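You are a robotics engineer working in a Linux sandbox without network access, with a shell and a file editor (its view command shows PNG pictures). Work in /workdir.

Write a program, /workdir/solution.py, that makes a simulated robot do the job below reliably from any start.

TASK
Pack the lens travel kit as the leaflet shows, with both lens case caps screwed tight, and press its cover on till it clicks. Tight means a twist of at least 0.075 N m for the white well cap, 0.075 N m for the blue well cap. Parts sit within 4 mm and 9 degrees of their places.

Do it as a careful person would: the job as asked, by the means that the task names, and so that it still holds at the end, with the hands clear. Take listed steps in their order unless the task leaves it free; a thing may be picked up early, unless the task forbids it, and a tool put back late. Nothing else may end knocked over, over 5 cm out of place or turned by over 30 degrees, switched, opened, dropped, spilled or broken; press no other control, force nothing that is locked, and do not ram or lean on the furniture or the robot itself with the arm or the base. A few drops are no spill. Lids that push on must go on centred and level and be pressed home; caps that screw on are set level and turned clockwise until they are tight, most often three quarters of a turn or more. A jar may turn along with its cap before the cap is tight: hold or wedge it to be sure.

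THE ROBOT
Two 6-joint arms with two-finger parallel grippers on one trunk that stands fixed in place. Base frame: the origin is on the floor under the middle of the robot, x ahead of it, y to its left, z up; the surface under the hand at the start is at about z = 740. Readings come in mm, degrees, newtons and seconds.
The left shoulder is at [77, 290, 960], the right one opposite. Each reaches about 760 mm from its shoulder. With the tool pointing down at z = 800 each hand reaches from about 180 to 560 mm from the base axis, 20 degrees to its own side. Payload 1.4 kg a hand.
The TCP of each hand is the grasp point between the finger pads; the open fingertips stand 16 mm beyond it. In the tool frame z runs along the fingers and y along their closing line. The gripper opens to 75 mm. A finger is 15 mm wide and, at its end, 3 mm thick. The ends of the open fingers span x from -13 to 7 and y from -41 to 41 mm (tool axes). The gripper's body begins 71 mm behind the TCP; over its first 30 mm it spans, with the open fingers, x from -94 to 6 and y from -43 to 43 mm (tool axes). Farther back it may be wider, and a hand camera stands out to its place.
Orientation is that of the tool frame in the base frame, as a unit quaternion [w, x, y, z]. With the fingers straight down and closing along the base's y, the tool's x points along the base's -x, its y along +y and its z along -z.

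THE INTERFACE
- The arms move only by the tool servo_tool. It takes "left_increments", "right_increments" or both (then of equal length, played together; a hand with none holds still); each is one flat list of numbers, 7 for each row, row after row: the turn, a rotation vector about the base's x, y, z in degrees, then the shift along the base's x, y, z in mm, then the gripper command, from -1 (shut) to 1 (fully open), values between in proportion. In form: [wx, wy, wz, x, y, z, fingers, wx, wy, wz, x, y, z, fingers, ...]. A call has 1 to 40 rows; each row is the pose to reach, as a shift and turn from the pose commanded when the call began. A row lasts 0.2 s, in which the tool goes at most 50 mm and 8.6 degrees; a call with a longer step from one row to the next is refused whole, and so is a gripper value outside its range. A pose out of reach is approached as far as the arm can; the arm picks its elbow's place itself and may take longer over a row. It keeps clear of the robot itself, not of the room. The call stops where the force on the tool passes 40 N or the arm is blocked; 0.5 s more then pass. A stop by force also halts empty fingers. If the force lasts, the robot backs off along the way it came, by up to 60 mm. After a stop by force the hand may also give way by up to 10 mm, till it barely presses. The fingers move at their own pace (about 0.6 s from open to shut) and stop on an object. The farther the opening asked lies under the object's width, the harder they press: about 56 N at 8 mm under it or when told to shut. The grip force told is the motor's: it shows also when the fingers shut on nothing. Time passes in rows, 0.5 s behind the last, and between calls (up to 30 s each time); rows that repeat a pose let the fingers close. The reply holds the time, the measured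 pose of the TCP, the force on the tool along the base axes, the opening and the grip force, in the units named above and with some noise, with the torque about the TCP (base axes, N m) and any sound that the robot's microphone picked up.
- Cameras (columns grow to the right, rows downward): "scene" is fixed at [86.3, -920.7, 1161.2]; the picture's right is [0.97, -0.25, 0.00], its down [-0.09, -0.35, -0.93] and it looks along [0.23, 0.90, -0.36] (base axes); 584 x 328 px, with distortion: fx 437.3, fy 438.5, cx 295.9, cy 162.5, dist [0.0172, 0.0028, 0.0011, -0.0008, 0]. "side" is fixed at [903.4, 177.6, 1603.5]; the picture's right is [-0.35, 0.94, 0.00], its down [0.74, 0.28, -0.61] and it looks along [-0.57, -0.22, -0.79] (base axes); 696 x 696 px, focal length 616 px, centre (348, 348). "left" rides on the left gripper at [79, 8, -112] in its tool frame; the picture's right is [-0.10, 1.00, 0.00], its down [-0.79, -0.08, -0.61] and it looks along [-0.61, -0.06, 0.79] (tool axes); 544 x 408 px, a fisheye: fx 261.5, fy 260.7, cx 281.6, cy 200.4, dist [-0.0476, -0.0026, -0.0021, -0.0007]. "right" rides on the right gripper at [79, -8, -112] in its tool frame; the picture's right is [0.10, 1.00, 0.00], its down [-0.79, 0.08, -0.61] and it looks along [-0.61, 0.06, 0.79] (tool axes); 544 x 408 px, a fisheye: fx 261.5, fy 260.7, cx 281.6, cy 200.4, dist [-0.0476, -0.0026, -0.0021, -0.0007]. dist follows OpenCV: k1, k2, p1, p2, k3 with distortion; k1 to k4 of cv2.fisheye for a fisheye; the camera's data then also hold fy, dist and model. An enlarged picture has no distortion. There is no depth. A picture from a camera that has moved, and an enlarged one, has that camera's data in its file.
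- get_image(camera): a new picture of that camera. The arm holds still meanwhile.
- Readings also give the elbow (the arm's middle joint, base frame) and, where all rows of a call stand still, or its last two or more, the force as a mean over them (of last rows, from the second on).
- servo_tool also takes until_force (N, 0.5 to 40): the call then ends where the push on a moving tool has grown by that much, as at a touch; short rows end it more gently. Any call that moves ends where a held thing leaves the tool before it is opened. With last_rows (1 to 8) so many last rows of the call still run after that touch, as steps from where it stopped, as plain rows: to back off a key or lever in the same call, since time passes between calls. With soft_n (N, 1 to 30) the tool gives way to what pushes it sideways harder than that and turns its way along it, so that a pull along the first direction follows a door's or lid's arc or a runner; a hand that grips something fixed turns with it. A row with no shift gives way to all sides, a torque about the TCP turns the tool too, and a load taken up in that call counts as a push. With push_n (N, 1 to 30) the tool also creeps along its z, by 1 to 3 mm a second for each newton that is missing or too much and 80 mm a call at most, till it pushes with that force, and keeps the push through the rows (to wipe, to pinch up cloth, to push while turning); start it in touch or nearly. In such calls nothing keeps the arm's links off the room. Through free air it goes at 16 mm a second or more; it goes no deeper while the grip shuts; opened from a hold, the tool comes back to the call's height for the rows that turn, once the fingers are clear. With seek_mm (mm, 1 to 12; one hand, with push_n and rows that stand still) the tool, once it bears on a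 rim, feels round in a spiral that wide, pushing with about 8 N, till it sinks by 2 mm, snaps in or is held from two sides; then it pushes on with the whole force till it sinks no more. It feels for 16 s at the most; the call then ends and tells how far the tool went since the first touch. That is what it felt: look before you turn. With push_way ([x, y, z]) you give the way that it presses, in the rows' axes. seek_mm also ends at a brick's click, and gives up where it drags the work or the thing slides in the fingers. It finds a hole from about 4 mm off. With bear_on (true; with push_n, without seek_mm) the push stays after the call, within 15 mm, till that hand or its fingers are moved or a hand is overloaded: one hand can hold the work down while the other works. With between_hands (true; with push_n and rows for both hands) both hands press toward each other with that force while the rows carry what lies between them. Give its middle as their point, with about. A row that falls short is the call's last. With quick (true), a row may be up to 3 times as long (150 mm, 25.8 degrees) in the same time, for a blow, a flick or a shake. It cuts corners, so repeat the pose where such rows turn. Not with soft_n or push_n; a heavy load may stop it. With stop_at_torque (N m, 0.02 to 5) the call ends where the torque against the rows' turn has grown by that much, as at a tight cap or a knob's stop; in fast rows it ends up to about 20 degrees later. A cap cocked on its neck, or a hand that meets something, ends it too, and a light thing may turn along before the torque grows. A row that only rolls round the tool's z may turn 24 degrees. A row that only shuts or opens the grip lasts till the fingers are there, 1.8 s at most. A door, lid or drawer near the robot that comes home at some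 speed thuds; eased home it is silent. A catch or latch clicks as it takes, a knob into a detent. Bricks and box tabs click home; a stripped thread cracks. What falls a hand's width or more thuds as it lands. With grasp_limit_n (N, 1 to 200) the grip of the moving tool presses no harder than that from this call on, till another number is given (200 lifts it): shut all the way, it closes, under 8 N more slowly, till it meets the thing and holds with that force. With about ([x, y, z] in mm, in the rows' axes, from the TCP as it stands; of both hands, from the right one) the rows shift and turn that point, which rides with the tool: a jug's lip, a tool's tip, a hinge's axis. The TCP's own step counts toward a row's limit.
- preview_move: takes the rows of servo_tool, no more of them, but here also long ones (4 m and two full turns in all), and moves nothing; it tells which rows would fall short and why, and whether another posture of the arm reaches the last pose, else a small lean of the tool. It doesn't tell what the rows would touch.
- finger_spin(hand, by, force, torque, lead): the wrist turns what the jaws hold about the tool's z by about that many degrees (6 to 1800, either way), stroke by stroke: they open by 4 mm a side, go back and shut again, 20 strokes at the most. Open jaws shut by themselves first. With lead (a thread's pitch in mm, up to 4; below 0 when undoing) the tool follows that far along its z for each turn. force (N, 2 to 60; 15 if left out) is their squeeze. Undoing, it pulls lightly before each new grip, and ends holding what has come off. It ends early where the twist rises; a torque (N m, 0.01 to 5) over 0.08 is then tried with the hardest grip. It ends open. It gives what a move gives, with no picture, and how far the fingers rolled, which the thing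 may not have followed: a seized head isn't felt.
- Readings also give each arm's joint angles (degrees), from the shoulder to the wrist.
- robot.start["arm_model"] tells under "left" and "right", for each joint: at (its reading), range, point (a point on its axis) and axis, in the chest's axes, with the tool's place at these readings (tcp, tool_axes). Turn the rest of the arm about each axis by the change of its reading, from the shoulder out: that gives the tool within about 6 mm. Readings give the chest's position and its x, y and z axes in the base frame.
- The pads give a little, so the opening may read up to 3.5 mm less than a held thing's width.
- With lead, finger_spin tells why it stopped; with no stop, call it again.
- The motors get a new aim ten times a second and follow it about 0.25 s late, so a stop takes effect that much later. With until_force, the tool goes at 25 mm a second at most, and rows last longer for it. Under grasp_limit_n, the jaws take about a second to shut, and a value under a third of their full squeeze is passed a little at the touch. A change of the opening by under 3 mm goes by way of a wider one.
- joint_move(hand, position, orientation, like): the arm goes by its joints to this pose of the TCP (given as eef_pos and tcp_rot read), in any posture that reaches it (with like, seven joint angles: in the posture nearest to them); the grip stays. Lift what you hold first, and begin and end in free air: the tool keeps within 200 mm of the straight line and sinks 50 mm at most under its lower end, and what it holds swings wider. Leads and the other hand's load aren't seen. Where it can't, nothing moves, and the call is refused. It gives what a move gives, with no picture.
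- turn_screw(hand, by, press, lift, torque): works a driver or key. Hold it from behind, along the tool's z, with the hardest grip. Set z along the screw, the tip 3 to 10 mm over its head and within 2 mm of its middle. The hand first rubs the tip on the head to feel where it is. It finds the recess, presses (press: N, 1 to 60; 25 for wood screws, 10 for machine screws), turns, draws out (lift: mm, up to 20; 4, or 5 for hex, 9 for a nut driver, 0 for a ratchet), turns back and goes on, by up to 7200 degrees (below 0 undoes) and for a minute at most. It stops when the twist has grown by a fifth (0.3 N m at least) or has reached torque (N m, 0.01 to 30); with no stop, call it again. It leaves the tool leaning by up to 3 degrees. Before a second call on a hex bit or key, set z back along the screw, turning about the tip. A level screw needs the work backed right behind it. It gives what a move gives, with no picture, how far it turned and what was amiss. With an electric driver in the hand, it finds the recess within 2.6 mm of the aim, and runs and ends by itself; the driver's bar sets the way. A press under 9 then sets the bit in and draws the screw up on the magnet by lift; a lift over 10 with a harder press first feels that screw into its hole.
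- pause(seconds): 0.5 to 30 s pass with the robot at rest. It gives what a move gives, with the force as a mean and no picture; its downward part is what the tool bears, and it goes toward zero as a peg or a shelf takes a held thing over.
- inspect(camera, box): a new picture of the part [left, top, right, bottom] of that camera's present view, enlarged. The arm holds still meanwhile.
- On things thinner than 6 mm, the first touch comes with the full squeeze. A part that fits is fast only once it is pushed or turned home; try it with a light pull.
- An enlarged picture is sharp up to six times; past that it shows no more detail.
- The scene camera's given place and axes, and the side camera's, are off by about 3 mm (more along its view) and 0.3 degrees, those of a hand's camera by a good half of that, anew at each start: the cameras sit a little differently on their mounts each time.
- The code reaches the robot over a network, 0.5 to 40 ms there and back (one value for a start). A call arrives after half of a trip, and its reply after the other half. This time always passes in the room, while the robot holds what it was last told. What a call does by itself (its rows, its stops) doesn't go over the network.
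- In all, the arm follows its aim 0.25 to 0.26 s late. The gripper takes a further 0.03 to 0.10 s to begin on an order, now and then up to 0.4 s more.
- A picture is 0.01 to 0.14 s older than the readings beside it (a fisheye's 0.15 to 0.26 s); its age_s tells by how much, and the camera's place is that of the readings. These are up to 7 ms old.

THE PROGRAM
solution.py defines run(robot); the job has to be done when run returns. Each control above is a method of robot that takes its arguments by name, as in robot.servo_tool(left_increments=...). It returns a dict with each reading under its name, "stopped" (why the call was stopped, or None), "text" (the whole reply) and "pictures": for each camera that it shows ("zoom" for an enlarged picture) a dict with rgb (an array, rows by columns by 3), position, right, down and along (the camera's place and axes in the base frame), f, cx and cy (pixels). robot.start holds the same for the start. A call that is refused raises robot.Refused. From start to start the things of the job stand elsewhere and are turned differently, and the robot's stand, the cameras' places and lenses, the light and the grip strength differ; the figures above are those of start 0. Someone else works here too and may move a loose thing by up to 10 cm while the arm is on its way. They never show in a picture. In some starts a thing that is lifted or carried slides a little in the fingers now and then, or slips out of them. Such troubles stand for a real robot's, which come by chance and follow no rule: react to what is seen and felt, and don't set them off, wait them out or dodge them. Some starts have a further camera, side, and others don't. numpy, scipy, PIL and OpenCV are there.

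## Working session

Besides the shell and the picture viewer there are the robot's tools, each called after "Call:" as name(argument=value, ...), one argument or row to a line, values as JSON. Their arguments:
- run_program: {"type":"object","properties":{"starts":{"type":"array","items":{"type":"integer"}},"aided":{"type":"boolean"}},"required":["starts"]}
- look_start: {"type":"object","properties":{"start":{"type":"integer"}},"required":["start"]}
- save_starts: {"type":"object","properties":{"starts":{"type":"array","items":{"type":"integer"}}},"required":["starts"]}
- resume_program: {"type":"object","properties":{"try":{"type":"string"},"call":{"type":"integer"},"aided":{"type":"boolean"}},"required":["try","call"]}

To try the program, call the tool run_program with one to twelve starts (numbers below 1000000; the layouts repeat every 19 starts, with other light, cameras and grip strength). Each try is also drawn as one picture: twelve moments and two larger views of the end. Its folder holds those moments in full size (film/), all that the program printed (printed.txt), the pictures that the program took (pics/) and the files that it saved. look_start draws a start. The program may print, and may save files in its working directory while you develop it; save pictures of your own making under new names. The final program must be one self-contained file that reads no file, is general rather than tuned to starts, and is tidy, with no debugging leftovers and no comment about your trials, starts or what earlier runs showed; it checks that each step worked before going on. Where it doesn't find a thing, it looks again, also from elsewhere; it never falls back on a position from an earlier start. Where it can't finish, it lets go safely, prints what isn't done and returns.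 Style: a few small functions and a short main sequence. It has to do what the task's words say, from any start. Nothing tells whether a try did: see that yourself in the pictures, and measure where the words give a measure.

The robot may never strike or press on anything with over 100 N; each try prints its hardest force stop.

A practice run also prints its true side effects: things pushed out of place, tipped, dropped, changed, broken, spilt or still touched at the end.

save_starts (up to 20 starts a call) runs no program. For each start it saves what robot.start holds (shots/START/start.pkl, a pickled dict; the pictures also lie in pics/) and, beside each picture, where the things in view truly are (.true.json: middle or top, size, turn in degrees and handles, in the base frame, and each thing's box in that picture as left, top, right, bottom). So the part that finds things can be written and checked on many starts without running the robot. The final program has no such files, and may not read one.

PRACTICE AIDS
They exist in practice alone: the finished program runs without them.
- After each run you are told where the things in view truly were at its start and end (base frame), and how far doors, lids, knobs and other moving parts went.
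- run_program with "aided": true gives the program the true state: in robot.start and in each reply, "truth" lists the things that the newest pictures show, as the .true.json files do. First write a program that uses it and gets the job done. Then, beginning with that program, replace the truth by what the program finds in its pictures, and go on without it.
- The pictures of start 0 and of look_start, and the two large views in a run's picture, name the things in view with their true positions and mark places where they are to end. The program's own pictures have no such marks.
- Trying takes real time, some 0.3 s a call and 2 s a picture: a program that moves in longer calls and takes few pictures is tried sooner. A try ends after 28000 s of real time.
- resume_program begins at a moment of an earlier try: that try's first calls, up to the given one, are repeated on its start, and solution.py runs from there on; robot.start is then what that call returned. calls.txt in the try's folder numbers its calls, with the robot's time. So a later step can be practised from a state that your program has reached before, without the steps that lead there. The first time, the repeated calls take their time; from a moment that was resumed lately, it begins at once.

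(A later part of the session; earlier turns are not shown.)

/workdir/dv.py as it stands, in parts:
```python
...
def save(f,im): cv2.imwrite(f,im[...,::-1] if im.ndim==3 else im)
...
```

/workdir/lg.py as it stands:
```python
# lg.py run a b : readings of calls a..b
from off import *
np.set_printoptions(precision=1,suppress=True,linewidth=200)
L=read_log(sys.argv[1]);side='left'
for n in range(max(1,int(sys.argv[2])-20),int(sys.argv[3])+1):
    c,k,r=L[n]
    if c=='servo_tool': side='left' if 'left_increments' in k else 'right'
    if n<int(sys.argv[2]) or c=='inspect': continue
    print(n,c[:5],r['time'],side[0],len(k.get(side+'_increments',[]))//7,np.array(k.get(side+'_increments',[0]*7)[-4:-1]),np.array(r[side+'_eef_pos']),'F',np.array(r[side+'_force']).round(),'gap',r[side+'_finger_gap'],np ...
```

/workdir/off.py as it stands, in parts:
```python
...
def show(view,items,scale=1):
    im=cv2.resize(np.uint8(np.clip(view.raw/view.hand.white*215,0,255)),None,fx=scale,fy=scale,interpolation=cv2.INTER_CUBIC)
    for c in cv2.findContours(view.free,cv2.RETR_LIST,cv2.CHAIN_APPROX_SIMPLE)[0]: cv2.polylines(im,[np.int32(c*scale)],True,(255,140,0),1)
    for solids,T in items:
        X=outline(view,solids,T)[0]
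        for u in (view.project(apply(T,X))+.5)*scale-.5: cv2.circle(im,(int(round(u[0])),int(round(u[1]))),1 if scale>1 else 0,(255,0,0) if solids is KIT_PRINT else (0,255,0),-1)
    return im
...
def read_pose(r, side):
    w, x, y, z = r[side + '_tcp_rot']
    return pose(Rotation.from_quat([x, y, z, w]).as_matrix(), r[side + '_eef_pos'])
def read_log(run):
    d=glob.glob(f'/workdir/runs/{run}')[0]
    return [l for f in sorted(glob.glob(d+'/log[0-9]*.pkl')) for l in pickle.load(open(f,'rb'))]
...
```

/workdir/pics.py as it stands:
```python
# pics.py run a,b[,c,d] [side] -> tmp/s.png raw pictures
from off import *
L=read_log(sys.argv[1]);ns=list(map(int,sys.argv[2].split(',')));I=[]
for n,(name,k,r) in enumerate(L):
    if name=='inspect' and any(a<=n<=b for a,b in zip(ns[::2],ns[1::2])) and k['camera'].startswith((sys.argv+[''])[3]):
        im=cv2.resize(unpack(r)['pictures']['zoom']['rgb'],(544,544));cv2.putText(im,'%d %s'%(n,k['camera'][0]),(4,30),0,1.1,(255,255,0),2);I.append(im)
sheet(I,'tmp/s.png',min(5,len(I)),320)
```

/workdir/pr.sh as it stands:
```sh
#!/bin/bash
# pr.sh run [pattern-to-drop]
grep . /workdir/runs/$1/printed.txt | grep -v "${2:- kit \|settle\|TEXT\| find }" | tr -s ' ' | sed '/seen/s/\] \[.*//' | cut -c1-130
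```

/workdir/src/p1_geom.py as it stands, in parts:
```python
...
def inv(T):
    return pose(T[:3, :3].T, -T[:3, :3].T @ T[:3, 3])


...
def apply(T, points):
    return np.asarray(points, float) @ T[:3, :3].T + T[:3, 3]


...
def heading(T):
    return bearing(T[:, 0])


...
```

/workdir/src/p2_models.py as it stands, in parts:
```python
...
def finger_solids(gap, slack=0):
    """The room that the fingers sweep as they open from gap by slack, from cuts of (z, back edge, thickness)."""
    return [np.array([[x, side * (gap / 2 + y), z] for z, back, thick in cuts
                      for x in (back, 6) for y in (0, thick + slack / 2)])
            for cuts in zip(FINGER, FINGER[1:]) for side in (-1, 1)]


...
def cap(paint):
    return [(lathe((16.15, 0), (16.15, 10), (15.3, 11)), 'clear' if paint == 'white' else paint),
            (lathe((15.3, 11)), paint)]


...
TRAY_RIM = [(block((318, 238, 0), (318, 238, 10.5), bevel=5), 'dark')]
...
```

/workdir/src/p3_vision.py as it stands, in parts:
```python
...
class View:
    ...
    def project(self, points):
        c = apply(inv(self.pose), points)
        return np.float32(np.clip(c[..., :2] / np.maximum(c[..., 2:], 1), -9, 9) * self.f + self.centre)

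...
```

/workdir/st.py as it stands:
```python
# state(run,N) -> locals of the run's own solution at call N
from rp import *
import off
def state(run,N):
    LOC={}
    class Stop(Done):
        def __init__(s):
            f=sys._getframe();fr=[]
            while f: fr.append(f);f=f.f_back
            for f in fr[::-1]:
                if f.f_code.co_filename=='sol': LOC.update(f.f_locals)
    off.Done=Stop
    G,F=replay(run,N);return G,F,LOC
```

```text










































































































































































































































































































































































































































































































































































































































































































































































































































































































































































































































































































































































































































































































































































































































































































































































































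calls 832 real 1991 cpu 182

start 53: the program ran to its end; ended at 1323 s after 895 calls; force stops 0; side effects: none; picture: runs/034_start53/film.png
truly, at the start (base frame, mm): travel kit base middle [377.0, -69.0, 752.0], turned -90.0 degrees; blue lens blister middle [303.0, 295.0, 769.0], turned -91.0 degrees; purple lens blister middle [303.0, 251.0, 769.0], turned -91.0 degrees; purple lens blister middle [302.0, 207.0, 769.0], turned -91.0 degrees; blue lens blister middle [300.0, 119.0, 769.0], turned -91.0 degrees; purple lens blister middle [251.0, 296.0, 769.0], turned -91.0 degrees; blue lens blister middle [251.0, 252.0, 769.0], turned -91.0 degrees; blue lens blister middle [249.0, 164.0, 769.0], turned -91.0 degrees; purple lens blister middle [248.0, 120.0, 769.0], turned -91.0 degrees; sealed solution bottle middle [446.0, -560.0, 775.0], turned 126.0 degrees; sealed saline bottle middle [490.0, -155.0, 775.0], turned -105.0 degrees; sealed cleaner bottle middle [277.0, -565.0, 775.0], turned -166.0 degrees; sealed drops bottle middle [654.0, -344.0, 770.0], turned -50.0 degrees; tweezers tube middle [398.0, -361.0, 779.0], turned -86.0 degrees; lens wand middle [402.0, -426.0, 774.0], turned -86.0 degrees; pocket mirror middle [393.0, -281.0, 778.0], turned -86.0 degrees
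truly, at the end (base frame, mm): travel kit base middle [372.0, -67.0, 752.0], turned -89.0 degrees; blue lens blister middle [335.0, 11.0, 770.0], turned -89.0 degrees; purple lens blister middle [355.0, -37.0, 770.0], turned -89.0 degrees; purple lens blister middle [335.0, -37.0, 770.0], turned -89.0 degrees; blue lens blister middle [355.0, 11.0, 770.0], turned -90.0 degrees; purple lens blister middle [316.0, -38.0, 770.0], turned -89.0 degrees; blue lens blister middle [315.0, 10.0, 770.0], turned -89.0 degrees; blue lens blister middle [375.0, 11.0, 770.0], turned -90.0 degrees; purple lens blister middle [375.0, -37.0, 770.0], turned -89.0 degrees; sealed solution bottle middle [419.0, 11.0, 781.0], turned 6.0 degrees; sealed saline bottle middle [419.0, -34.0, 781.0], turned -89.0 degrees; sealed cleaner bottle middle [420.0, -79.0, 781.0], turned -120.0 degrees; sealed drops bottle middle [421.0, -118.0, 776.0], turned -79.0 degrees; tweezers tube middle [425.0, -153.0, 779.0], turned -71.0 degrees; lens wand middle [390.0, -153.0, 774.0], turned -70.0 degrees; pocket mirror middle [390.0, -109.0, 778.0], turned -89.0 degrees



























































































































































































































































































































































































































































































































































































































































































































































































































































































































































































































































































































































































































































































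











































































































































































































































































































































































































































































































































































































































































































































































































































































































































































































































































































































































































































































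calls 895 real 2126 cpu 177

start 54: the program ran to its end; ended at 1240 s after 841 calls; force stops 0; side effects: none; picture: runs/034_start54/film.png
truly, at the start (base frame, mm): travel kit base middle [313.0, 69.0, 752.0], turned -70.0 degrees; blue lens blister middle [306.0, 440.0, 769.0], turned -89.0 degrees; purple lens blister middle [307.0, 396.0, 769.0], turned -89.0 degrees; purple lens blister middle [308.0, 352.0, 769.0], turned -89.0 degrees; blue lens blister middle [310.0, 264.0, 769.0], turned -89.0 degrees; purple lens blister middle [254.0, 439.0, 769.0], turned -89.0 degrees; blue lens blister middle [255.0, 395.0, 769.0], turned -89.0 degrees; blue lens blister middle [257.0, 307.0, 769.0], turned -89.0 degrees; purple lens blister middle [258.0, 263.0, 769.0], turned -89.0 degrees; sealed solution bottle middle [492.0, -17.0, 775.0], turned -10.0 degrees; sealed saline bottle middle [500.0, -172.0, 779.0], turned 98.0 degrees; sealed cleaner bottle middle [456.0, -296.0, 779.0], turned 83.0 degrees; sealed drops bottle middle [437.0, -397.0, 770.0], turned 148.0 degrees; tweezers tube middle [415.0, -233.0, 779.0], turned -90.0 degrees; lens wand middle [415.0, -298.0, 774.0], turned -90.0 degrees; pocket mirror middle [415.0, -153.0, 778.0], turned -90.0 degrees
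truly, at the end (base frame, mm): travel kit base middle [314.0, 69.0, 752.0], turned -70.0 degrees; blue lens blister middle [272.0, 137.0, 770.0], turned -70.0 degrees; purple lens blister middle [288.0, 92.0, 770.0], turned -70.0 degrees; purple lens blister middle [269.0, 86.0, 770.0], turned -70.0 degrees; blue lens blister middle [253.0, 131.0, 770.0], turned -70.0 degrees; purple lens blister middle [251.0, 78.0, 770.0], turned -70.0 degrees; blue lens blister middle [234.0, 123.0, 770.0], turned -70.0 degrees; blue lens blister middle [291.0, 144.0, 770.0], turned -70.0 degrees; purple lens blister middle [307.0, 99.0, 770.0], turned -70.0 degrees; sealed solution bottle middle [331.0, 160.0, 781.0], turned 70.0 degrees; sealed saline bottle middle [348.0, 117.0, 781.0], turned 118.0 degrees; sealed cleaner bottle middle [363.0, 74.0, 781.0], turned 118.0 degrees; sealed drops bottle middle [376.0, 36.0, 776.0], turned 152.0 degrees; tweezers tube middle [392.0, 6.0, 779.0], turned 140.0 degrees; lens wand middle [359.0, -5.0, 774.0], turned 95.0 degrees; pocket mirror middle [344.0, 36.0, 778.0], turned -70.0 degrees






































































































































































































































































































































































































































































































































































































































































































































































































































































































































































































































































































































































































































































































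
































































































































































































































































































































































































































































































































































































































































































































































































































































































































































































































































































































































































































































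calls 841 real 2050 cpu 194

start 55: the program ran to its end; ended at 1424 s after 936 calls; force stops 0; side effects: none; picture: runs/034_start55/film.png
truly, at the start (base frame, mm): travel kit base middle [550.0, 24.0, 752.0], turned -99.0 degrees; blue lens blister middle [444.0, 369.0, 769.0], turned -88.0 degrees; purple lens blister middle [445.0, 325.0, 769.0], turned -88.0 degrees; purple lens blister middle [447.0, 281.0, 769.0], turned -88.0 degrees; blue lens blister middle [449.0, 193.0, 769.0], turned -88.0 degrees; purple lens blister middle [392.0, 368.0, 769.0], turned -88.0 degrees; blue lens blister middle [393.0, 324.0, 769.0], turned -88.0 degrees; blue lens blister middle [396.0, 236.0, 769.0], turned -88.0 degrees; purple lens blister middle [397.0, 192.0, 769.0], turned -88.0 degrees; sealed solution bottle middle [416.0, -354.0, 779.0], turned 167.0 degrees; sealed saline bottle middle [821.0, -242.0, 775.0], turned 106.0 degrees; sealed cleaner bottle middle [509.0, -242.0, 779.0], turned 118.0 degrees; sealed drops bottle middle [425.0, -228.0, 774.0], turned -21.0 degrees; tweezers tube middle [562.0, -269.0, 779.0], turned -90.0 degrees; lens wand middle [562.0, -334.0, 774.0], turned -90.0 degrees; pocket mirror middle [561.0, -189.0, 778.0], turned -90.0 degrees
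truly, at the end (base frame, mm): travel kit base middle [535.0, 28.0, 752.0], turned -95.0 degrees; blue lens blister middle [526.0, 107.0, 770.0], turned -95.0 degrees; purple lens blister middle [482.0, 63.0, 770.0], turned -95.0 degrees; purple lens blister middle [502.0, 62.0, 770.0], turned -95.0 degrees; blue lens blister middle [546.0, 105.0, 770.0], turned -95.0 degrees; purple lens blister middle [522.0, 60.0, 770.0], turned -95.0 degrees; blue lens blister middle [486.0, 111.0, 770.0], turned -95.0 degrees; blue lens blister middle [506.0, 109.0, 770.0], turned -95.0 degrees; purple lens blister middle [542.0, 57.0, 770.0], turned -95.0 degrees; sealed solution bottle middle [590.0, 102.0, 781.0], turned 147.0 degrees; sealed saline bottle middle [586.0, 57.0, 781.0], turned 179.0 degrees; sealed cleaner bottle middle [582.0, 12.0, 781.0], turned -170.0 degrees; sealed drops bottle middle [579.0, -28.0, 776.0], turned 49.0 degrees; tweezers tube middle [579.0, -62.0, 779.0], turned -34.0 degrees; lens wand middle [543.0, -59.0, 774.0], turned -34.0 degrees; pocket mirror middle [547.0, -15.0, 778.0], turned -95.0 degrees
































































































































































































































































































































































































































































































































































































































































































































































































































































































































































































































































































































































































































































































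






































































































































































































































































































































































































































































































































































































































































































































































































































































































































































































































































































































































































































































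calls 936 real 2204 cpu 209

start 57: the program ran to its end; ended at 1128 s after 785 calls; force stops 0; side effects: none; picture: runs/034_start57/film.png
truly, at the start (base frame, mm): travel kit base middle [443.0, -9.0, 752.0], turned 178.0 degrees; blue lens blister middle [361.0, 384.0, 769.0], turned -93.0 degrees; purple lens blister middle [359.0, 340.0, 769.0], turned -93.0 degrees; purple lens blister middle [357.0, 296.0, 769.0], turned -93.0 degrees; blue lens blister middle [353.0, 208.0, 769.0], turned -93.0 degrees; purple lens blister middle [309.0, 387.0, 769.0], turned -93.0 degrees; blue lens blister middle [307.0, 343.0, 769.0], turned -93.0 degrees; blue lens blister middle [303.0, 255.0, 769.0], turned -93.0 degrees; purple lens blister middle [301.0, 211.0, 769.0], turned -93.0 degrees; sealed solution bottle middle [553.0, -191.0, 779.0], turned 4.0 degrees; sealed saline bottle middle [286.0, -194.0, 779.0], turned -115.0 degrees; sealed cleaner bottle middle [465.0, -450.0, 775.0], turned 105.0 degrees; sealed drops bottle middle [536.0, -300.0, 774.0], turned -173.0 degrees; tweezers tube middle [465.0, -283.0, 779.0], turned -90.0 degrees; lens wand middle [465.0, -348.0, 774.0], turned -90.0 degrees; pocket mirror middle [465.0, -203.0, 778.0], turned -90.0 degrees
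truly, at the end (base frame, mm): travel kit base middle [441.0, -7.0, 752.0], turned 178.0 degrees; blue lens blister middle [519.0, -14.0, 770.0], turned 178.0 degrees; purple lens blister middle [471.0, -12.0, 770.0], turned 177.0 degrees; purple lens blister middle [472.0, 8.0, 770.0], turned 178.0 degrees; blue lens blister middle [521.0, 46.0, 770.0], turned 177.0 degrees; purple lens blister middle [472.0, 28.0, 770.0], turned 178.0 degrees; blue lens blister middle [521.0, 26.0, 770.0], turned 177.0 degrees; blue lens blister middle [520.0, 6.0, 770.0], turned 177.0 degrees; purple lens blister middle [473.0, 49.0, 770.0], turned 178.0 degrees; sealed solution bottle middle [517.0, -57.0, 781.0], turned 17.0 degrees; sealed saline bottle middle [471.0, -56.0, 781.0], turned -13.0 degrees; sealed cleaner bottle middle [427.0, -55.0, 781.0], turned 148.0 degrees; sealed drops bottle middle [386.0, -53.0, 776.0], turned -86.0 degrees; tweezers tube middle [353.0, -56.0, 779.0], turned -62.0 degrees; lens wand middle [355.0, -19.0, 774.0], turned -16.0 degrees; pocket mirror middle [398.0, -21.0, 778.0], turned 178.0 degrees



































































































































































































































































































































































































































































































































































































































































































































































































































































































































































































































































































































































































































































































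



































































































































































































































































































































































































































































































































































































































































































































































































































































































































































































































































































































































































































































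calls 785 real 1865 cpu 148

start 58: the program ran to its end; ended at 896 s after 586 calls; force stops 0; side effects: none; picture: runs/034_start58/film.png
truly, at the start (base frame, mm): travel kit base middle [412.0, -75.0, 752.0], turned -99.0 degrees; blue lens blister middle [295.0, 288.0, 769.0], turned -86.0 degrees; purple lens blister middle [298.0, 245.0, 769.0], turned -86.0 degrees; purple lens blister middle [302.0, 201.0, 769.0], turned -86.0 degrees; blue lens blister middle [308.0, 113.0, 769.0], turned -86.0 degrees; purple lens blister middle [243.0, 285.0, 769.0], turned -86.0 degrees; blue lens blister middle [246.0, 241.0, 769.0], turned -86.0 degrees; blue lens blister middle [253.0, 153.0, 769.0], turned -86.0 degrees; purple lens blister middle [256.0, 109.0, 769.0], turned -86.0 degrees; sealed solution bottle middle [659.0, -378.0, 775.0], turned 111.0 degrees; sealed saline bottle middle [281.0, -201.0, 775.0], turned -108.0 degrees; sealed cleaner bottle middle [444.0, -224.0, 775.0], turned -88.0 degrees; sealed drops bottle middle [502.0, -461.0, 774.0], turned -81.0 degrees; tweezers tube middle [415.0, -383.0, 779.0], turned -90.0 degrees; lens wand middle [415.0, -448.0, 774.0], turned -90.0 degrees; pocket mirror middle [415.0, -303.0, 778.0], turned -90.0 degrees
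truly, at the end (base frame, mm): travel kit base middle [409.0, -74.0, 752.0], turned -99.0 degrees; blue lens blister middle [426.0, 3.0, 770.0], turned -99.0 degrees; purple lens blister middle [418.0, -45.0, 770.0], turned -99.0 degrees; purple lens blister middle [378.0, -38.0, 770.0], turned -99.0 degrees; blue lens blister middle [406.0, 6.0, 770.0], turned -99.0 degrees; purple lens blister middle [359.0, -36.0, 770.0], turned -99.0 degrees; blue lens blister middle [386.0, 9.0, 770.0], turned -99.0 degrees; blue lens blister middle [366.0, 12.0, 770.0], turned -99.0 degrees; purple lens blister middle [398.0, -41.0, 770.0], turned -99.0 degrees; sealed solution bottle middle [659.0, -378.0, 775.0], turned 111.0 degrees; sealed saline bottle middle [275.0, -195.0, 775.0], turned -109.0 degrees; sealed cleaner bottle middle [250.0, -299.0, 754.0], turned -155.0 degrees; sealed drops bottle middle [539.0, -487.0, 751.0], turned -157.0 degrees; tweezers tube middle [463.0, -277.0, 795.0], turned -51.0 degrees; lens wand middle [492.0, -333.0, 783.0], turned -74.0 degrees; pocket mirror middle [433.0, -322.0, 761.0], turned 25.0 degrees























































































































































































































































































































































































































































































































































































































































































































































































































































































































































































































































































































































































































































































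















































































































































































































































































































































































































































































































































































































































































































































































































































































































































































































































































































































































































































































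calls 586 real 1509 cpu 170

start 59: the program ran to its end; ended at 1174 s after 833 calls; force stops 0; side effects: none; picture: runs/034_start59/film.png
truly, at the start (base frame, mm): travel kit base middle [496.0, -59.0, 752.0], turned -81.0 degrees; blue lens blister middle [412.0, 346.0, 769.0], turned -93.0 degrees; purple lens blister middle [409.0, 303.0, 769.0], turned -93.0 degrees; purple lens blister middle [407.0, 259.0, 769.0], turned -93.0 degrees; blue lens blister middle [402.0, 171.0, 769.0], turned -93.0 degrees; purple lens blister middle [360.0, 349.0, 769.0], turned -93.0 degrees; blue lens blister middle [357.0, 305.0, 769.0], turned -93.0 degrees; blue lens blister middle [352.0, 218.0, 769.0], turned -93.0 degrees; purple lens blister middle [350.0, 174.0, 769.0], turned -93.0 degrees; sealed solution bottle middle [685.0, -292.0, 775.0], turned 96.0 degrees; sealed saline bottle middle [485.0, -544.0, 775.0], turned -62.0 degrees; sealed cleaner bottle middle [744.0, -383.0, 775.0], turned -134.0 degrees; sealed drops bottle middle [472.0, -262.0, 774.0], turned 147.0 degrees; tweezers tube middle [515.0, -333.0, 779.0], turned -90.0 degrees; lens wand middle [515.0, -398.0, 774.0], turned -90.0 degrees; pocket mirror middle [515.0, -253.0, 778.0], turned -90.0 degrees
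truly, at the end (base frame, mm): travel kit base middle [489.0, -59.0, 752.0], turned -80.0 degrees; blue lens blister middle [440.0, 12.0, 770.0], turned -80.0 degrees; purple lens blister middle [448.0, -36.0, 770.0], turned -80.0 degrees; purple lens blister middle [488.0, -29.0, 770.0], turned -80.0 degrees; blue lens blister middle [420.0, 8.0, 770.0], turned -80.0 degrees; purple lens blister middle [429.0, -40.0, 770.0], turned -80.0 degrees; blue lens blister middle [460.0, 15.0, 770.0], turned -80.0 degrees; blue lens blister middle [479.0, 18.0, 770.0], turned -80.0 degrees; purple lens blister middle [468.0, -33.0, 770.0], turned -80.0 degrees; sealed solution bottle middle [523.0, 26.0, 781.0], turned 151.0 degrees; sealed saline bottle middle [531.0, -18.0, 781.0], turned -7.0 degrees; sealed cleaner bottle middle [539.0, -63.0, 781.0], turned -109.0 degrees; sealed drops bottle middle [545.0, -102.0, 776.0], turned 96.0 degrees; tweezers tube middle [555.0, -134.0, 779.0], turned -65.0 degrees; lens wand middle [520.0, -141.0, 774.0], turned -65.0 degrees; pocket mirror middle [512.0, -98.0, 778.0], turned -80.0 degrees





























































































































































































































































































































































































































































































































































































































































































































































































































































































































































































































































































































































































































































































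









































































































































































































































































































































































































































































































































































































































































































































































































































































































































































































































































































































































































































































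calls 833 real 1977 cpu 142

start 69: the program ran to its end; ended at 1304 s after 889 calls; force stops 0; side effects: none; picture: runs/034_start69/film.png
truly, at the start (base frame, mm): travel kit base middle [526.0, -25.0, 752.0], turned -119.0 degrees; blue lens blister middle [449.0, 343.0, 769.0], turned -86.0 degrees; purple lens blister middle [451.0, 299.0, 769.0], turned -86.0 degrees; purple lens blister middle [454.0, 255.0, 769.0], turned -86.0 degrees; blue lens blister middle [460.0, 167.0, 769.0], turned -86.0 degrees; purple lens blister middle [397.0, 340.0, 769.0], turned -86.0 degrees; blue lens blister middle [400.0, 296.0, 769.0], turned -86.0 degrees; blue lens blister middle [405.0, 208.0, 769.0], turned -86.0 degrees; purple lens blister middle [408.0, 164.0, 769.0], turned -86.0 degrees; sealed solution bottle middle [483.0, -257.0, 779.0], turned 41.0 degrees; sealed saline bottle middle [666.0, -309.0, 779.0], turned -163.0 degrees; sealed cleaner bottle middle [467.0, -362.0, 779.0], turned 41.0 degrees; sealed drops bottle middle [635.0, -189.0, 770.0], turned -80.0 degrees; tweezers tube middle [565.0, -333.0, 779.0], turned -90.0 degrees; lens wand middle [565.0, -398.0, 774.0], turned -90.0 degrees; pocket mirror middle [565.0, -253.0, 778.0], turned -90.0 degrees
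truly, at the end (base frame, mm): travel kit base middle [514.0, -18.0, 752.0], turned -117.0 degrees; blue lens blister middle [518.0, 68.0, 770.0], turned -117.0 degrees; purple lens blister middle [514.0, 16.0, 770.0], turned -117.0 degrees; purple lens blister middle [478.0, 35.0, 770.0], turned -117.0 degrees; blue lens blister middle [536.0, 59.0, 770.0], turned -117.0 degrees; purple lens blister middle [496.0, 25.0, 770.0], turned -117.0 degrees; blue lens blister middle [500.0, 77.0, 770.0], turned -117.0 degrees; blue lens blister middle [553.0, 50.0, 770.0], turned -117.0 degrees; purple lens blister middle [532.0, 7.0, 770.0], turned -117.0 degrees; sealed solution bottle middle [593.0, 30.0, 781.0], turned 14.0 degrees; sealed saline bottle middle [572.0, -10.0, 781.0], turned -130.0 degrees; sealed cleaner bottle middle [551.0, -51.0, 781.0], turned 14.0 degrees; sealed drops bottle middle [533.0, -86.0, 776.0], turned -32.0 degrees; tweezers tube middle [520.0, -119.0, 779.0], turned -71.0 degrees; lens wand middle [489.0, -102.0, 774.0], turned -27.0 degrees; pocket mirror middle [509.0, -62.0, 778.0], turned -117.0 degrees
























































































































































































































































































































































































































































































































































































































































































































































































































































































































































































































































































































































































































































































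














































































































































































































































































































































































































































































































































































































































































































































































































































































































































































































































































































































































































































































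calls 889 real 2173 cpu 137
```

```bash
cd /workdir; python3 su.py '034*' | sed -E 's/ \| [a-z]+@[0-9]+[lr][0-9]+( \| [a-z]+@[0-9]+[lr][0-9]+)+ \|/ .. |/g' | cut -c1-900
```

```text
034_start43 ROUND(0.86) | lenc@78r0 | whic@108r20 r4:197 r6:75T r0:0T | bluc@179r15 r0:187 r1:84T r0:0T .. | mir@502r5 P2 | wip@538r50 P0 | wip@544r50 P2 | twet@580r0 P2 .. | cleb@704r40 P2 | drob@739r20 P2 | cov@773l10 <798 heard: snap']> {The kit is packed and its cover has clicked on.}
034_start44 ROUND(0.77) | lenc@78l10 | whic@110r15 P2 l1:182 l1:89T l1:-0T | bluc@189r35 l1:197 l1:73T l0:0T .. | mir@505r0 P2 seen0.42 .. | cov@759l0 seen0.51 <785 heard: snap']> {The kit is packed and its cover has clicked on.}
034_start45 ROUND(0.85) | lenc@79r0 | whic@111r20 P4 seen0.54 seen0.54 seen0.53 l1:197 l1:75T l0:0T | bluc@199r25 r6:197 r4:75T r5:0T .. | twet@586r15 P2 .. | cov@780l0 <804 heard: snap']> {The kit is packed and its cover has clicked on.}
034_start46 ROUND(0.93) | lenc@78r0 | whic@109r5 P2 seen0.49 r1:196 r1:75T r0:0T | bluc@185r20 P0 | bluc@191r20 r5:187 r6:82T r5:1T | blub@263l10 P2 .. | twet@572r0 P2 .. | cov@761l5 <787 heard: snap']> {The kit is packed and its cover has clicked on.}
034_start52 ROUND(0.75) | lenc@77r5 | whic@107r0 <143 right hand out of reach, approached as far as the arm can: row 6 (row> r10:108 <144 right hand out of reach, approached as far as the arm can: row 1 (row> <145 right hand out of reach, approached as far as the arm can: row 1 (row> <146 right hand out of reach, approached as far as the arm can: row 1 (row> {The white cap: the right arm was stopped: out of reach.} ROUND(0.82) {GIVEUP skip} | bluc@189r30 c22.2 P0 | bluc@197r30 c27.5 P2 r1:179 r0:92T r0:0T .. | blub@335l5 c19.5 P0 | blub@341l5 | blub@371l5 c18.5 P0 | blub@377l5 c18.6 | purb@407l5 seen0.48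 .. | purb@497l20 seen0.46 | mir@527r10 P2 | wip@564r25 | twet@595r0 P2 .. | cleb@724r10 P2 | drob@764r10 | cov@797l0 <822 heard: snap']> {The kit is packed and its cover has clicked on.}
034_start53 ROUND(0.85) | lenc@78r10 P5 | whic@134r5 seen0.49 r2:197 r1:74T r0:-0T | bluc@205r5 r1:182 r1:88T r0:-0T .. | blub@370l10 P0 | blub@376l10 | purb@407l5 seen0.53 | purb@437l5 | purb@468l5 seen0.52 | purb@498l5 c20.0 P0 pre0.53 | purb@504l35 c15.9 | mir@535r0 P2 | wip@573r35 P0 | wip@579r35 P3 .. | drob@772r35 P0 {The drops bottle: something is in the way of the right hand.} ROUND(0.87) | drob@827r40 | cov@859l15 <884 heard: snap']> {The kit is packed and its cover has clicked on.}
034_start54 ROUND(0.83) | lenc@77r0 | whic@107r10 P0 pre0.24 {The white cap: it is not where it was.} ROUND(0.78) | whic@153r0 r10:197 r6:74T r5:0T | bluc@226l0 l1:191 l2:80T l0:-0T .. | purb@420l15 seen0.39 .. | wip@572l15 P2 .. | salb@705r10 P2 .. | cov@802l0 P2 <831 heard: snap']> {The kit is packed and its cover has clicked on.}
034_start55 ROUND(0.74) | ROUND(0.74) | lenc@116r5 | whic@148r20 r25:144 r21:94 r26:33T r25:1T | bluc@235r20 r10:192 r10:79T r10:1T | blub@311l25 P2 .. | blub@409l10 P2 .. | purb@536l15 P3 .. | salb@738r68 c41.3 HOP P0 | salb@746r68 c69.1 HOP P0 ROUND(0.97) .. | cov@901l30 <924 heard: snap']> {The kit is packed and its cover has clicked on.}
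034_start57 ROUND(0.82) | lenc@82r5 | whic@113r5 r10:197 r10:73T r10:1T | bluc@186r20 r0:197 r1:74T r0:1T .. | cov@749l15 <774 heard: snap']> {The kit is packed and its cover has clicked on.}
034_start58 ROUND(0.83) | lenc@77r0 | whic@107r10 c20.1 P0 pre0.54 | whic@113r10 c22.0 P0 pre0.54 <123 heard: thud']> seen0.47 {The white cap: it slipped out of the fingers.} ROUND(0.24) {GIVEUP skip} | bluc@166r15 kr! kr! kr! kr! kr! kr! seen0.32 kr! kr! kr! kr! kr! kr! r0:190 r1:82T r0:1T .. | purb@381l15 kr! kr! | purb@409l10 kr! kr! | purb@437l10 kr! kr! | purb@465l5 kr! kr! | mir@493r0 P0 pre0.06 {The mirror: it is not where it was.} ROUND(0.25) {GIVEUP skip} | wip@538r10 P0 pre0.31 {The wipes: it is not where it was.} ROUND(0.23) {GIVEUP too many rounds} {Stopped: too many rounds. Not done: white cap, mirror, wipes, tweezers}
034_start59 ROUND(0.90) | lenc@77r0 | whic@107r40 P0 | whic@113r45 r4:180 r1:91T r5:0T | bluc@187r0 r2:197 r1:73T r0:-0T .. | purb@475l10 seen0.54 .. | twet@570r20 P7 .. | salb@698r25 P2 | cleb@732r50 kr! kr! kr! kl! | drob@768r20 | cov@798l35 kr! <821 heard: snap']> {The kit is packed and its cover has clicked on.}
034_start69 ROUND(0.90) | lenc@78r0 P11 seen0.33 seen0.34 seen0.46 | whic@168r50 P0 | whic@174r50 c12.6 r10:187 r10:84T r5:-0T | bluc@250r5 r1:197 r1:73T r1:0T .. | twet@644r15 P4 | wan@691r35 P2 .. | cov@854l30 <877 heard: snap']> {The kit is packed and its cover has clicked on.}
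```

View /workdir/runs/034_start58/film.png

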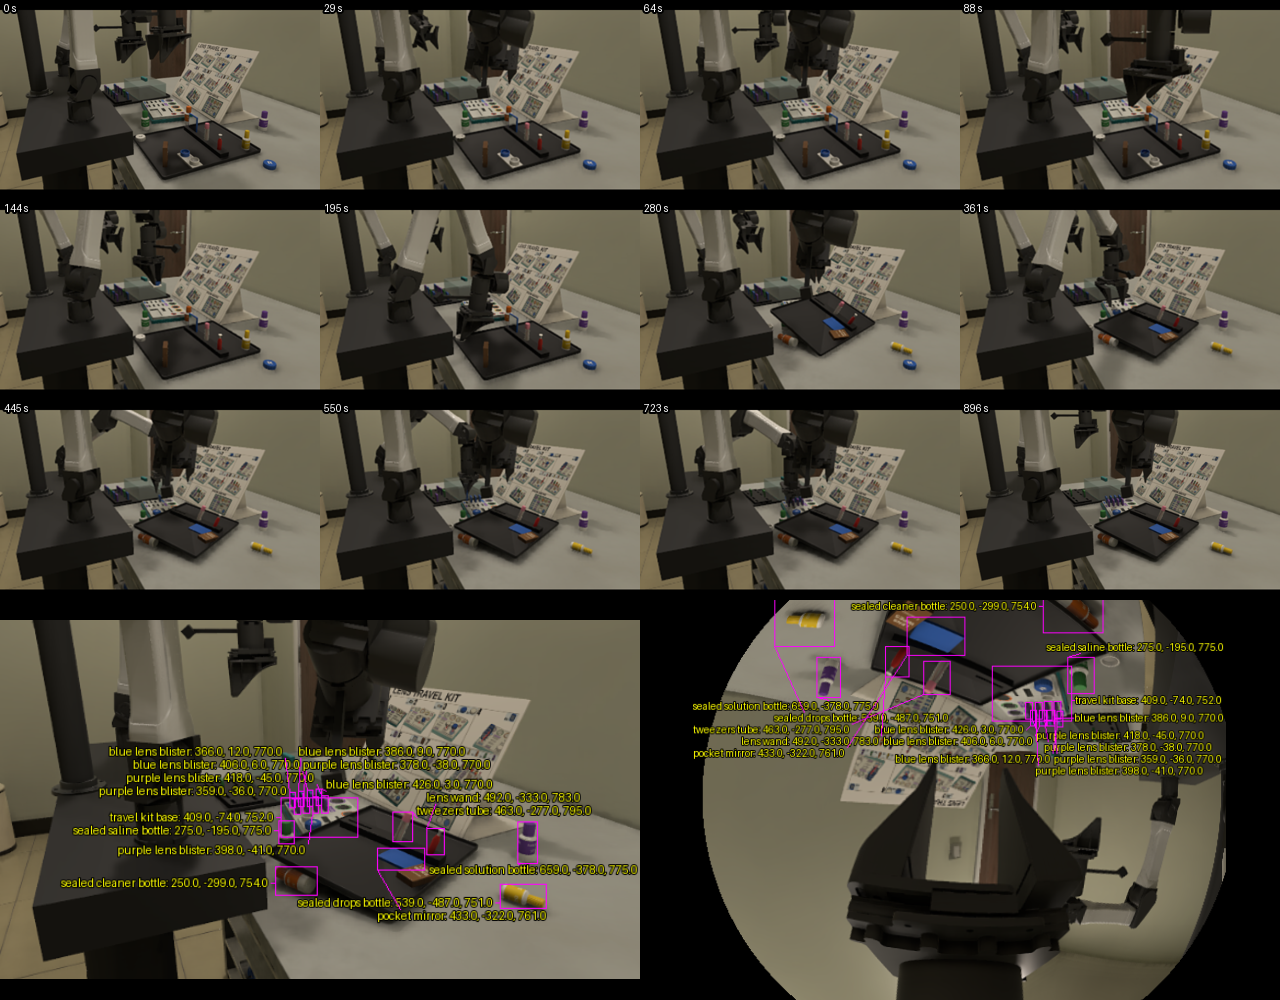

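```bash
cd /workdir && ./pr.sh 034_start58 ' kit \| find [^tw]' | sed -n '/find white/p;/find tray/p;/== white/,/TROUBLE/p' | head -40; python3 pics.py 034_start58 107,124 r; ./pr.sh 034_start52 ' kit \| find [^tw]' | sed -n '/== white/,/TROUBLE/p' | head -40; grep 'TEXT 14[34]' runs/034_start52/printed.txt | cut -c1-600
```

```text
 find white cap 0.86 [ 244. -276. 747.]
 find tray 0.83 [ 0. -0. 0.15 -0.53 -4.23 0. ]
== white cap 107 right cost 20.1 width 32 tilt 10 z 19 [ 243.74 -276.5 746.5 ] 
 rest right [ 0.13 -0.2 0.2 1.32 0.9 0.49] e 119
 pre 0.71 1.00 [ 0.01 0.03 0. -2.18 -0.52 -0.2 ] z 746.3
 rest right [-0.02 -0.18 0.1 1.28 1.1 2.82] e 131
 pre 0.54 1.00 [ 0. 0.06 0. 0.25 -0.03 -0.04] z 746.3
== white cap 113 right cost 22.0 width 32 tilt 10 z 19 [ 241.81 -277.05 746.26] 
 rest right [ 0.07 0.19 -0.27 -1.09 -0.12 -2.06] e 121
 pre 0.70 1.00 [ 0.01 0.03 0. -0.34 0.57 -0.04] z 746.2
 rest right [ 0.05 0.08 -0.25 0.65 -0.91 1.88] e 131
 pre 0.54 1.00 [-0. 0.05 0. 0.29 -0.25 0.19] z 746.4
 settle [ 0.23 0.46 -0.33] e 133
 gap 33.9 52.9
 TEXT 123 servo_tool ['heard: thud']
 rest right [ 0.47 -0.16 -0.58 -1.4 -1.03 -0.17] e 86
 seen 0.47 [179
The white cap: it slipped out of the fingers.
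TROUBLE 126
 find white cap
 find tray 0.24 [-0. -0. -0.06 -1.78 0.41 -0. ]
 find white cap 0.30 [195. 387. 742.] 0.24 [161. 347. 742.] 0.23 [ 235. -172. 741.]
 find tray 0.25 [-0. -0. -1.4 3.17 3.32 -0. ]
 find white cap 0.24 [ 586. -183. 744.] 0.23 [ 235. -173. 742.]
 find tray 0.23 [-0. -0. 0.23 1.69 2.48 0. ]
== white cap 107 right cost 5.0 width 32 tilt 0 z 18 [ 441.3 -338.59 744.55] 
 rest right [ 0.07 -0.19 0.46 -0.03 2.09 1.76] e 90
 pre 0.83 1.00 [ 0.08 -0.04 0. 0.22 -1.84 -0.51] z 744.0
 rest right [-0.1 -0.39 0.06 1.17 0.56 3.69] e 102
 pre 0.69 1.00 [ 0.11 -0.06 0. -0.2 0.07 -1.56] z 742.5
 settle [-0.12 -0.02 0.6 ] e 105
 gap 30.9 53.2
 rest right [-0.07 -0.16 -0.75 -1.43 -2.04 -0.79] e 80
 seen 0.69 [135
 rest right [0.14 0.13 0.09 0.09 2.07 2.56] e 90
 seen 0.66 [135, 43
 peck [0 0] [0. 0.] [-0.56 -0.22 0.37 -1.47 -0.83 1.66]
 home [-0.56 -0.1 0.42 -1.54 -0.7 1.27]
 rest right [-0.46 0.39 -0.01 -0.52 -0.92 -6.86] e 88
 rest right [-0.51 0.23 -0.51 1.73 -1.75 -1.95] e 88
 settle [-0.32 -2.14 -3.63] e 91
 settle [ 0.31 -0.92 -1.15] e 91
 gap 31.1 53.2
 TEXT 143 servo_tool ["right hand out of reach, approached as far as the arm can: row 6 (row 6: the arm would meet the robot's bod
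 twist right tilt 10 turn 108 False 31.1 [-2.41 -0.78 -1.55]
 TEXT 144 servo_tool ["right hand out of reach, approached as far as the arm can: row 1 (row 1: the arm would meet the robot's bod
 TEXT 145 servo_tool ["right hand out of reach, approached as far as the arm can: row 1 (row 1: the arm can't take that pose from 
 TEXT 146 servo_tool ["right hand out of reach, approached as far as the arm can: row 1 (row 1: the arm would meet the robot's bod
The white cap: the right arm was stopped: out of reach.
TROUBLE 146
   TEXT 143 servo_tool ["right hand out of reach, approached as far as the arm can: row 6 (row 6: the arm would meet the robot's body; short by 0.0 mm and 4.0 degrees)"]
   TEXT 144 servo_tool ["right hand out of reach, approached as far as the arm can: row 1 (row 1: the arm would meet the robot's body; short by 3.0 mm and 0.0 degrees)"]
```

View /workdir/tmp/s.png

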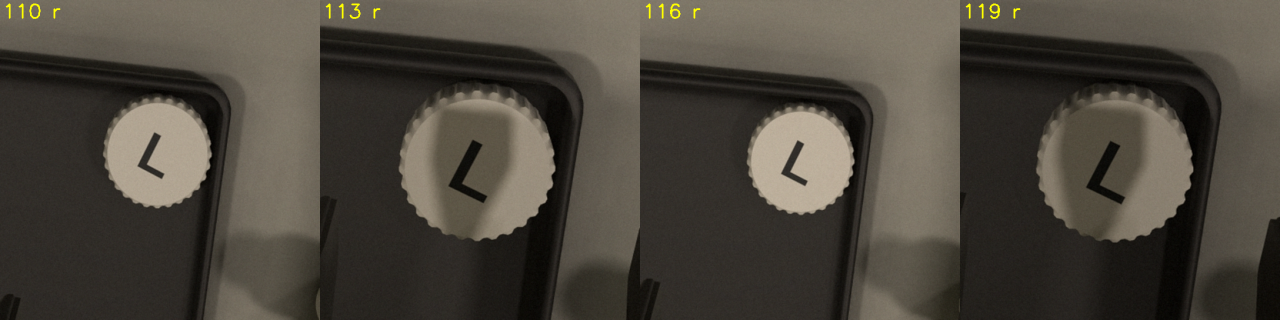

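```bash
cd /workdir && cat > q.py <<'EOF'
import glob,re,collections,numpy as np
D=collections.defaultdict(list)
for f in glob.glob('runs/03[14]*/printed.txt'):
    k=None
    for l in open(f):
        m=re.match(r'== (\D+) (\d+) (\w)\w+ cost (\S+) width (\d+) tilt (\d+)',l)
        if m: k=(m[1].split()[-1] if 'drops' not in m[1] else 'drops',m[5])
        elif l.split()[:1]==['gap']: D[k].append(float(l.split()[1]))
for k,v in D.items(): v=np.sort(v);print(k,len(v),v[:3],np.median(v),v[-4:])
EOF
python3 q.py; grep -A6 '== white' runs/023_start1/printed.txt | cut -c1-120
cat > q.py <<'EOF'
from st import *
G,F,L=state('034_start58',121)
b=L['bench'];p=L['part'];g=L['grip'];h=g.hand;T=L['T']
print(b.tray[:3,3],heading(b.tray),apply(inv(b.tray),T[:3,3]),h.gap,h.opening)
for s in finger_solids(h.gap)[:2]: print(apply(inv(b.tray)@h.pose,s)[:4])
v=F[-1][1][0] if 0 else None
print(type(F[-1]),[type(x) for x in F[-1]])
pickle.dump((b.tray,T,h.pose,h.gap),open('tmp/x.pkl','wb'))
V=[x for x in F[-1] if isinstance(x,list)][0]
v=V[0]
im=show(v,[(TRAY_RIM,b.tray),(cap('white'),T)],2)
for s in finger_solids(h.gap)[:2]:
    u=v.project(apply(h.pose,s)[:4])*2
    cv2.polylines(im,[np.int32(cv2.convexHull(u))],True,(255,0,0),1)
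save('tmp/s.png',im)
EOF
python3 q.py
```

```text
('case', '26') 26 [24.2 24.2 24.2] 24.5 [24.8 24.8 31.7 31.7]
('cap', '32') 171 [11.2 30.7 30.7] 31.0 [31.4 31.4 31.4 33.9]
('blister', '28') 16 [26.9 26.9 26.9] 27.0 [27.2 27.2 27.2 27.2]
('blister', '7') 168 [5.9 5.9 5.9] 6.0 [6.2 6.2 6.2 6.3]
('mirror', '5') 21 [3.8 4.  4. ] 4.1 [4.2 4.2 4.3 4.3]
('wipes', '12') 18 [11. 11. 11.] 11.1 [11.2 11.2 11.2 11.2]
('tube', '14') 21 [12.6 12.6 12.7] 12.8 [12.9 12.9 13.  13. ]
('wand', '12') 21 [10.3 10.4 10.4] 10.6 [10.7 10.7 10.7 10.8]
('bottle', '19') 63 [17.3 17.4 17.4] 17.6 [17.8 17.8 17.8 17.8]
('drops', '13') 21 [11.4 11.4 11.4] 11.5 [11.7 11.7 11.8 11.8]
('cover', '55') 4 [55.4 55.4 55.7] 55.55 [55.4 55.4 55.7 55.7]
('cover', '15') 17 [15.3 15.3 15.4] 15.6 [15.6 15.6 15.7 15.7]
('wipes', '36') 2 [34.3 34.3] 34.3 [34.3 34.3]
('bottle', '29') 1 [0.] 0.0 [0.]
== white cap 109 right cost 24.0 width 32 tilt 15 z 24 [ 245.86 -276.11  744.96] 
     flown [ 0.46 -0.01  0.3   2.29 -0.14 -0.41]
     pre 0.73 1.00 [ 0.    0.   -0.   -2.   -0.9   0.03] z 745.0
     pre 0.68 0.51 [-0.    0.04 -0.   -0.05  0.03  0.62] z 745.6
     settle [-0.52  0.2   0.14]
     gap 30.9 52.7
     flown [ 0.13 -0.1  -0.39 -0.99 -0.57 -0.48]
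end: Stop()
[ 381.64 -377.39  740.  ] -0.29442644255694106 [-140.4    99.94    6.41] 33.9 0
[[-135.1    83.29    9.01]
 [-135.09   80.79    9.01]
 [-147.9    83.25   11.28]
 [-147.89   80.75   11.27]]
[[-135.19  117.19    9.11]
 [-135.2   119.69    9.12]
 [-148.    117.15   11.37]
 [-148.    119.65   11.38]]
<class 'tuple'> [<class 'int'>, <class 'list'>, <class 'list'>, <class 'numpy.ndarray'>, <class 'list'>, <class 'int'>, <class '__main__.Fit'>]
```

View /workdir/tmp/s.png

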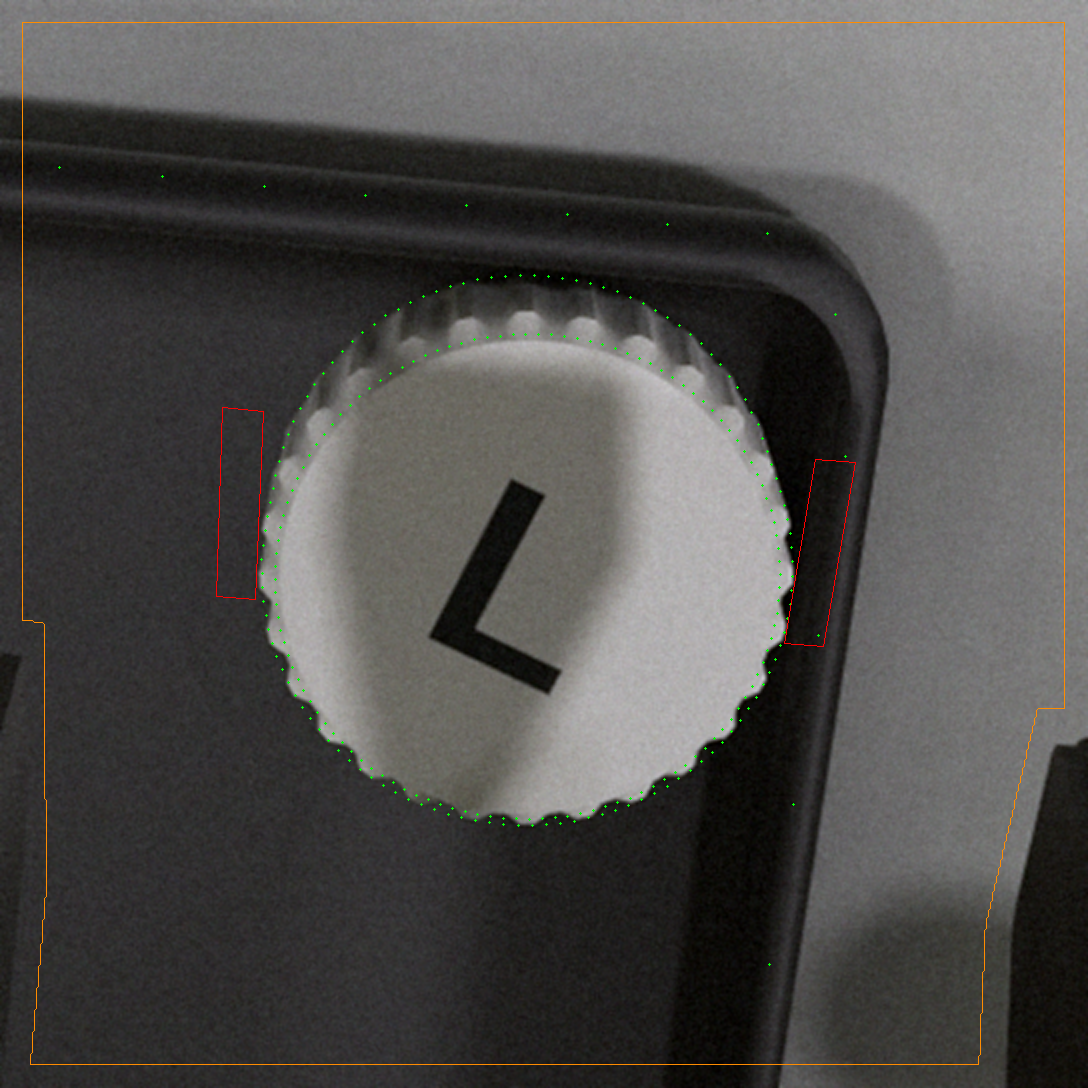

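```bash
cd /workdir; python3 lg.py 034_start52 140 152 j | cut -c1-220; cat > q.py <<'EOF'
from off import *
L=read_log('034_start52')
for n in (142,143,146,147,148):
    r=L[n][2];T=read_pose(r,'right');print(n,T[:3,3],'x',T[:3,0],'z',T[:3,2],'cam',apply(T,[87,-8,-121]),'wrist',apply(T,[-44,0,-166.5]),r['right_elbow'],r['left_eef_pos'],r['left_elbow'])
    print([l for l in r['text'].split('\n') if 'reach' in l])
EOF
python3 q.py; ls runs/034_start52/film; sed -n 140,148p runs/034_start52/calls.txt | cut -c1-100
```

```text
140 servo 216.2 r 2 [0. 0. 0.] [279.3  71.4 794.6] F [ 0. -0.  1.] gap 31.1 [ 62.  41.   0.  91.  40.  82. -67.]  
141 servo 217.9 r 5 [-14.1 -17.3 -21.8] [277.7  70.7 792.7] F [-1. -3.  9.] gap 31.1 [ 62.  41.   0.  92.  40.  81. -68.]  
142 servo 228.9 r 40 [ 1.7 -0.9 -0.2] [277.3  69.9 791.7] F [1. 1. 8.] gap 31.1 [60. 42.  0. 91. 35. 97. 27.]  
143 servo 230.6 r 36 [ 0.9  0.6 -0.6] [276.4  70.1 791.1] F [-3. -5.  8.] gap 31.1 [59. 42.  0. 91. 37. 99. 38.]  
144 servo 231.4 r 1 [ 0.  0. -3.] [276.9  70.  791.3] F [-1. -2.  8.] gap 31.1 [59. 42.  0. 91. 37. 99. 38.]  
145 servo 232.7 r 2 [0. 0. 0.] [277.9  70.6 792.9] F [-2. -2.  0.] gap 46.1 [59. 42.  0. 91. 37. 99. 37.]  
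146 servo 233.5 r 5 [ 0.4 -0.9 40. ] [274.2  65.5 788.4] F [3. 6. 1.] gap 46.0 [59. 39.  0. 96. 31. 99. 38.]  
147 servo 235.0 r 2 [0. 0. 0.] [275.9  66.8 789.2] F [-0. -0.  0.] gap 54.1 [59. 39.  0. 96. 31. 99. 38.]  
148 servo 237.0 r 7 [ 2.3 -0.  60.9] [268.5  53.4 836.3] F [ 1. -0. -1.] gap 54.1 [59. 34.  0. 93. 42. 98. 37.]  
149 servo 240.3 r 14 [ 156.7 -158.6   77.3] [ 426.8 -104.6  917.1] F [-0.  0. -0.] gap 54.1 [ 30.  12.   0. 109.  28.  85. -47.]  
150 pause 241.3 r 0 [0 0 0] [ 426.6 -104.6  917.1] F [ 2.  1. -0.] gap 54.1 [ 30.  12.   0. 109.  28.  85. -47.]  
151 servo 242.7 r 4 [ 6.6 11.6  9.5] [431.8 -93.6 927.7] F [-3. -0. -2.] gap 54.1 [ 30.  13.   0. 106.  29.  82. -47.]  
152 pause 243.7 r 0 [0 0 0] [432.  -93.5 927.9] F [-2. -1. -0.] gap 54.1 [ 30.  13.   0. 106.  29.  82. -47.]  
142 [277.3  69.9 791.7] x [-0.82 -0.52 -0.25] z [ 0.22  0.12 -0.97] cam [184.33   3.4  887.66] wrist [277.47  72.74 963.89] [158.0, -132.0, 1158.0] [302.6, 436.4, 969.8] [74.9, 318.1, 1224.0]
[]
143 [276.4  70.1 791.1] x [-0.91 -0.35 -0.24] z [ 0.22  0.08 -0.97] cam [173.24  22.15 887.71] wrist [278.86  71.43 963.29] [160.1, -130.8, 1156.9] [302.6, 436.4, 969.8] [74.9, 318.1, 1224.0]
["right hand out of reach, approached as far as the arm can: row 6 (row 6: the arm would meet the robot's body; short by 0.0 mm and 4.0 degrees)"]
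146 [274.2  65.5 788.4] x [-0.9  -0.34 -0.27] z [ 0.25  0.12 -0.96] cam [168.93  13.65 880.61] wrist [272.61  60.13 960.52] [155.0, -139.0, 1165.0] [302.6, 436.4, 969.8] [74.9, 318.1, 1224.0]
["right hand out of reach, approached as far as the arm can: row 1 (row 1: the arm would meet the robot's body; short by 3.0 mm and 0.0 degrees)"]
147 [275.9  66.8 789.2] x [-0.9  -0.34 -0.28] z [ 0.25  0.13 -0.96] cam [170.07  14.6  880.57] wrist [273.38  60.51 961.28] [155.0, -140.1, 1165.0] [302.6, 436.4, 969.8] [74.9, 318.1, 1224.0]
[]
148 [268.5  53.4 836.3] x [-0.91 -0.35 -0.24] z [ 0.22  0.09 -0.97] cam [165.67   5.09 933.08] wrist [ 271.35   54.5  1008.49] [145.1, -157.1, 1179.0] [302.6, 436.4, 969.8] [74.9, 318.1, 1224.0]
[]
00_0s.png
01_41s.png
02_70s.png
03_140s.png
04_193s.png
05_288s.png
06_382s.png
07_524s.png
08_651s.png
09_898s.png
10_1051s.png
11_1198s.png
140 216.2 s servo_tool
141 217.9 s servo_tool
142 228.9 s servo_tool
143 230.6 s servo_tool
144 231.4 s servo_tool
145 232.7 s servo_tool
146 233.5 s servo_tool
147 235.0 s servo_tool
148 237.0 s servo_tool
```

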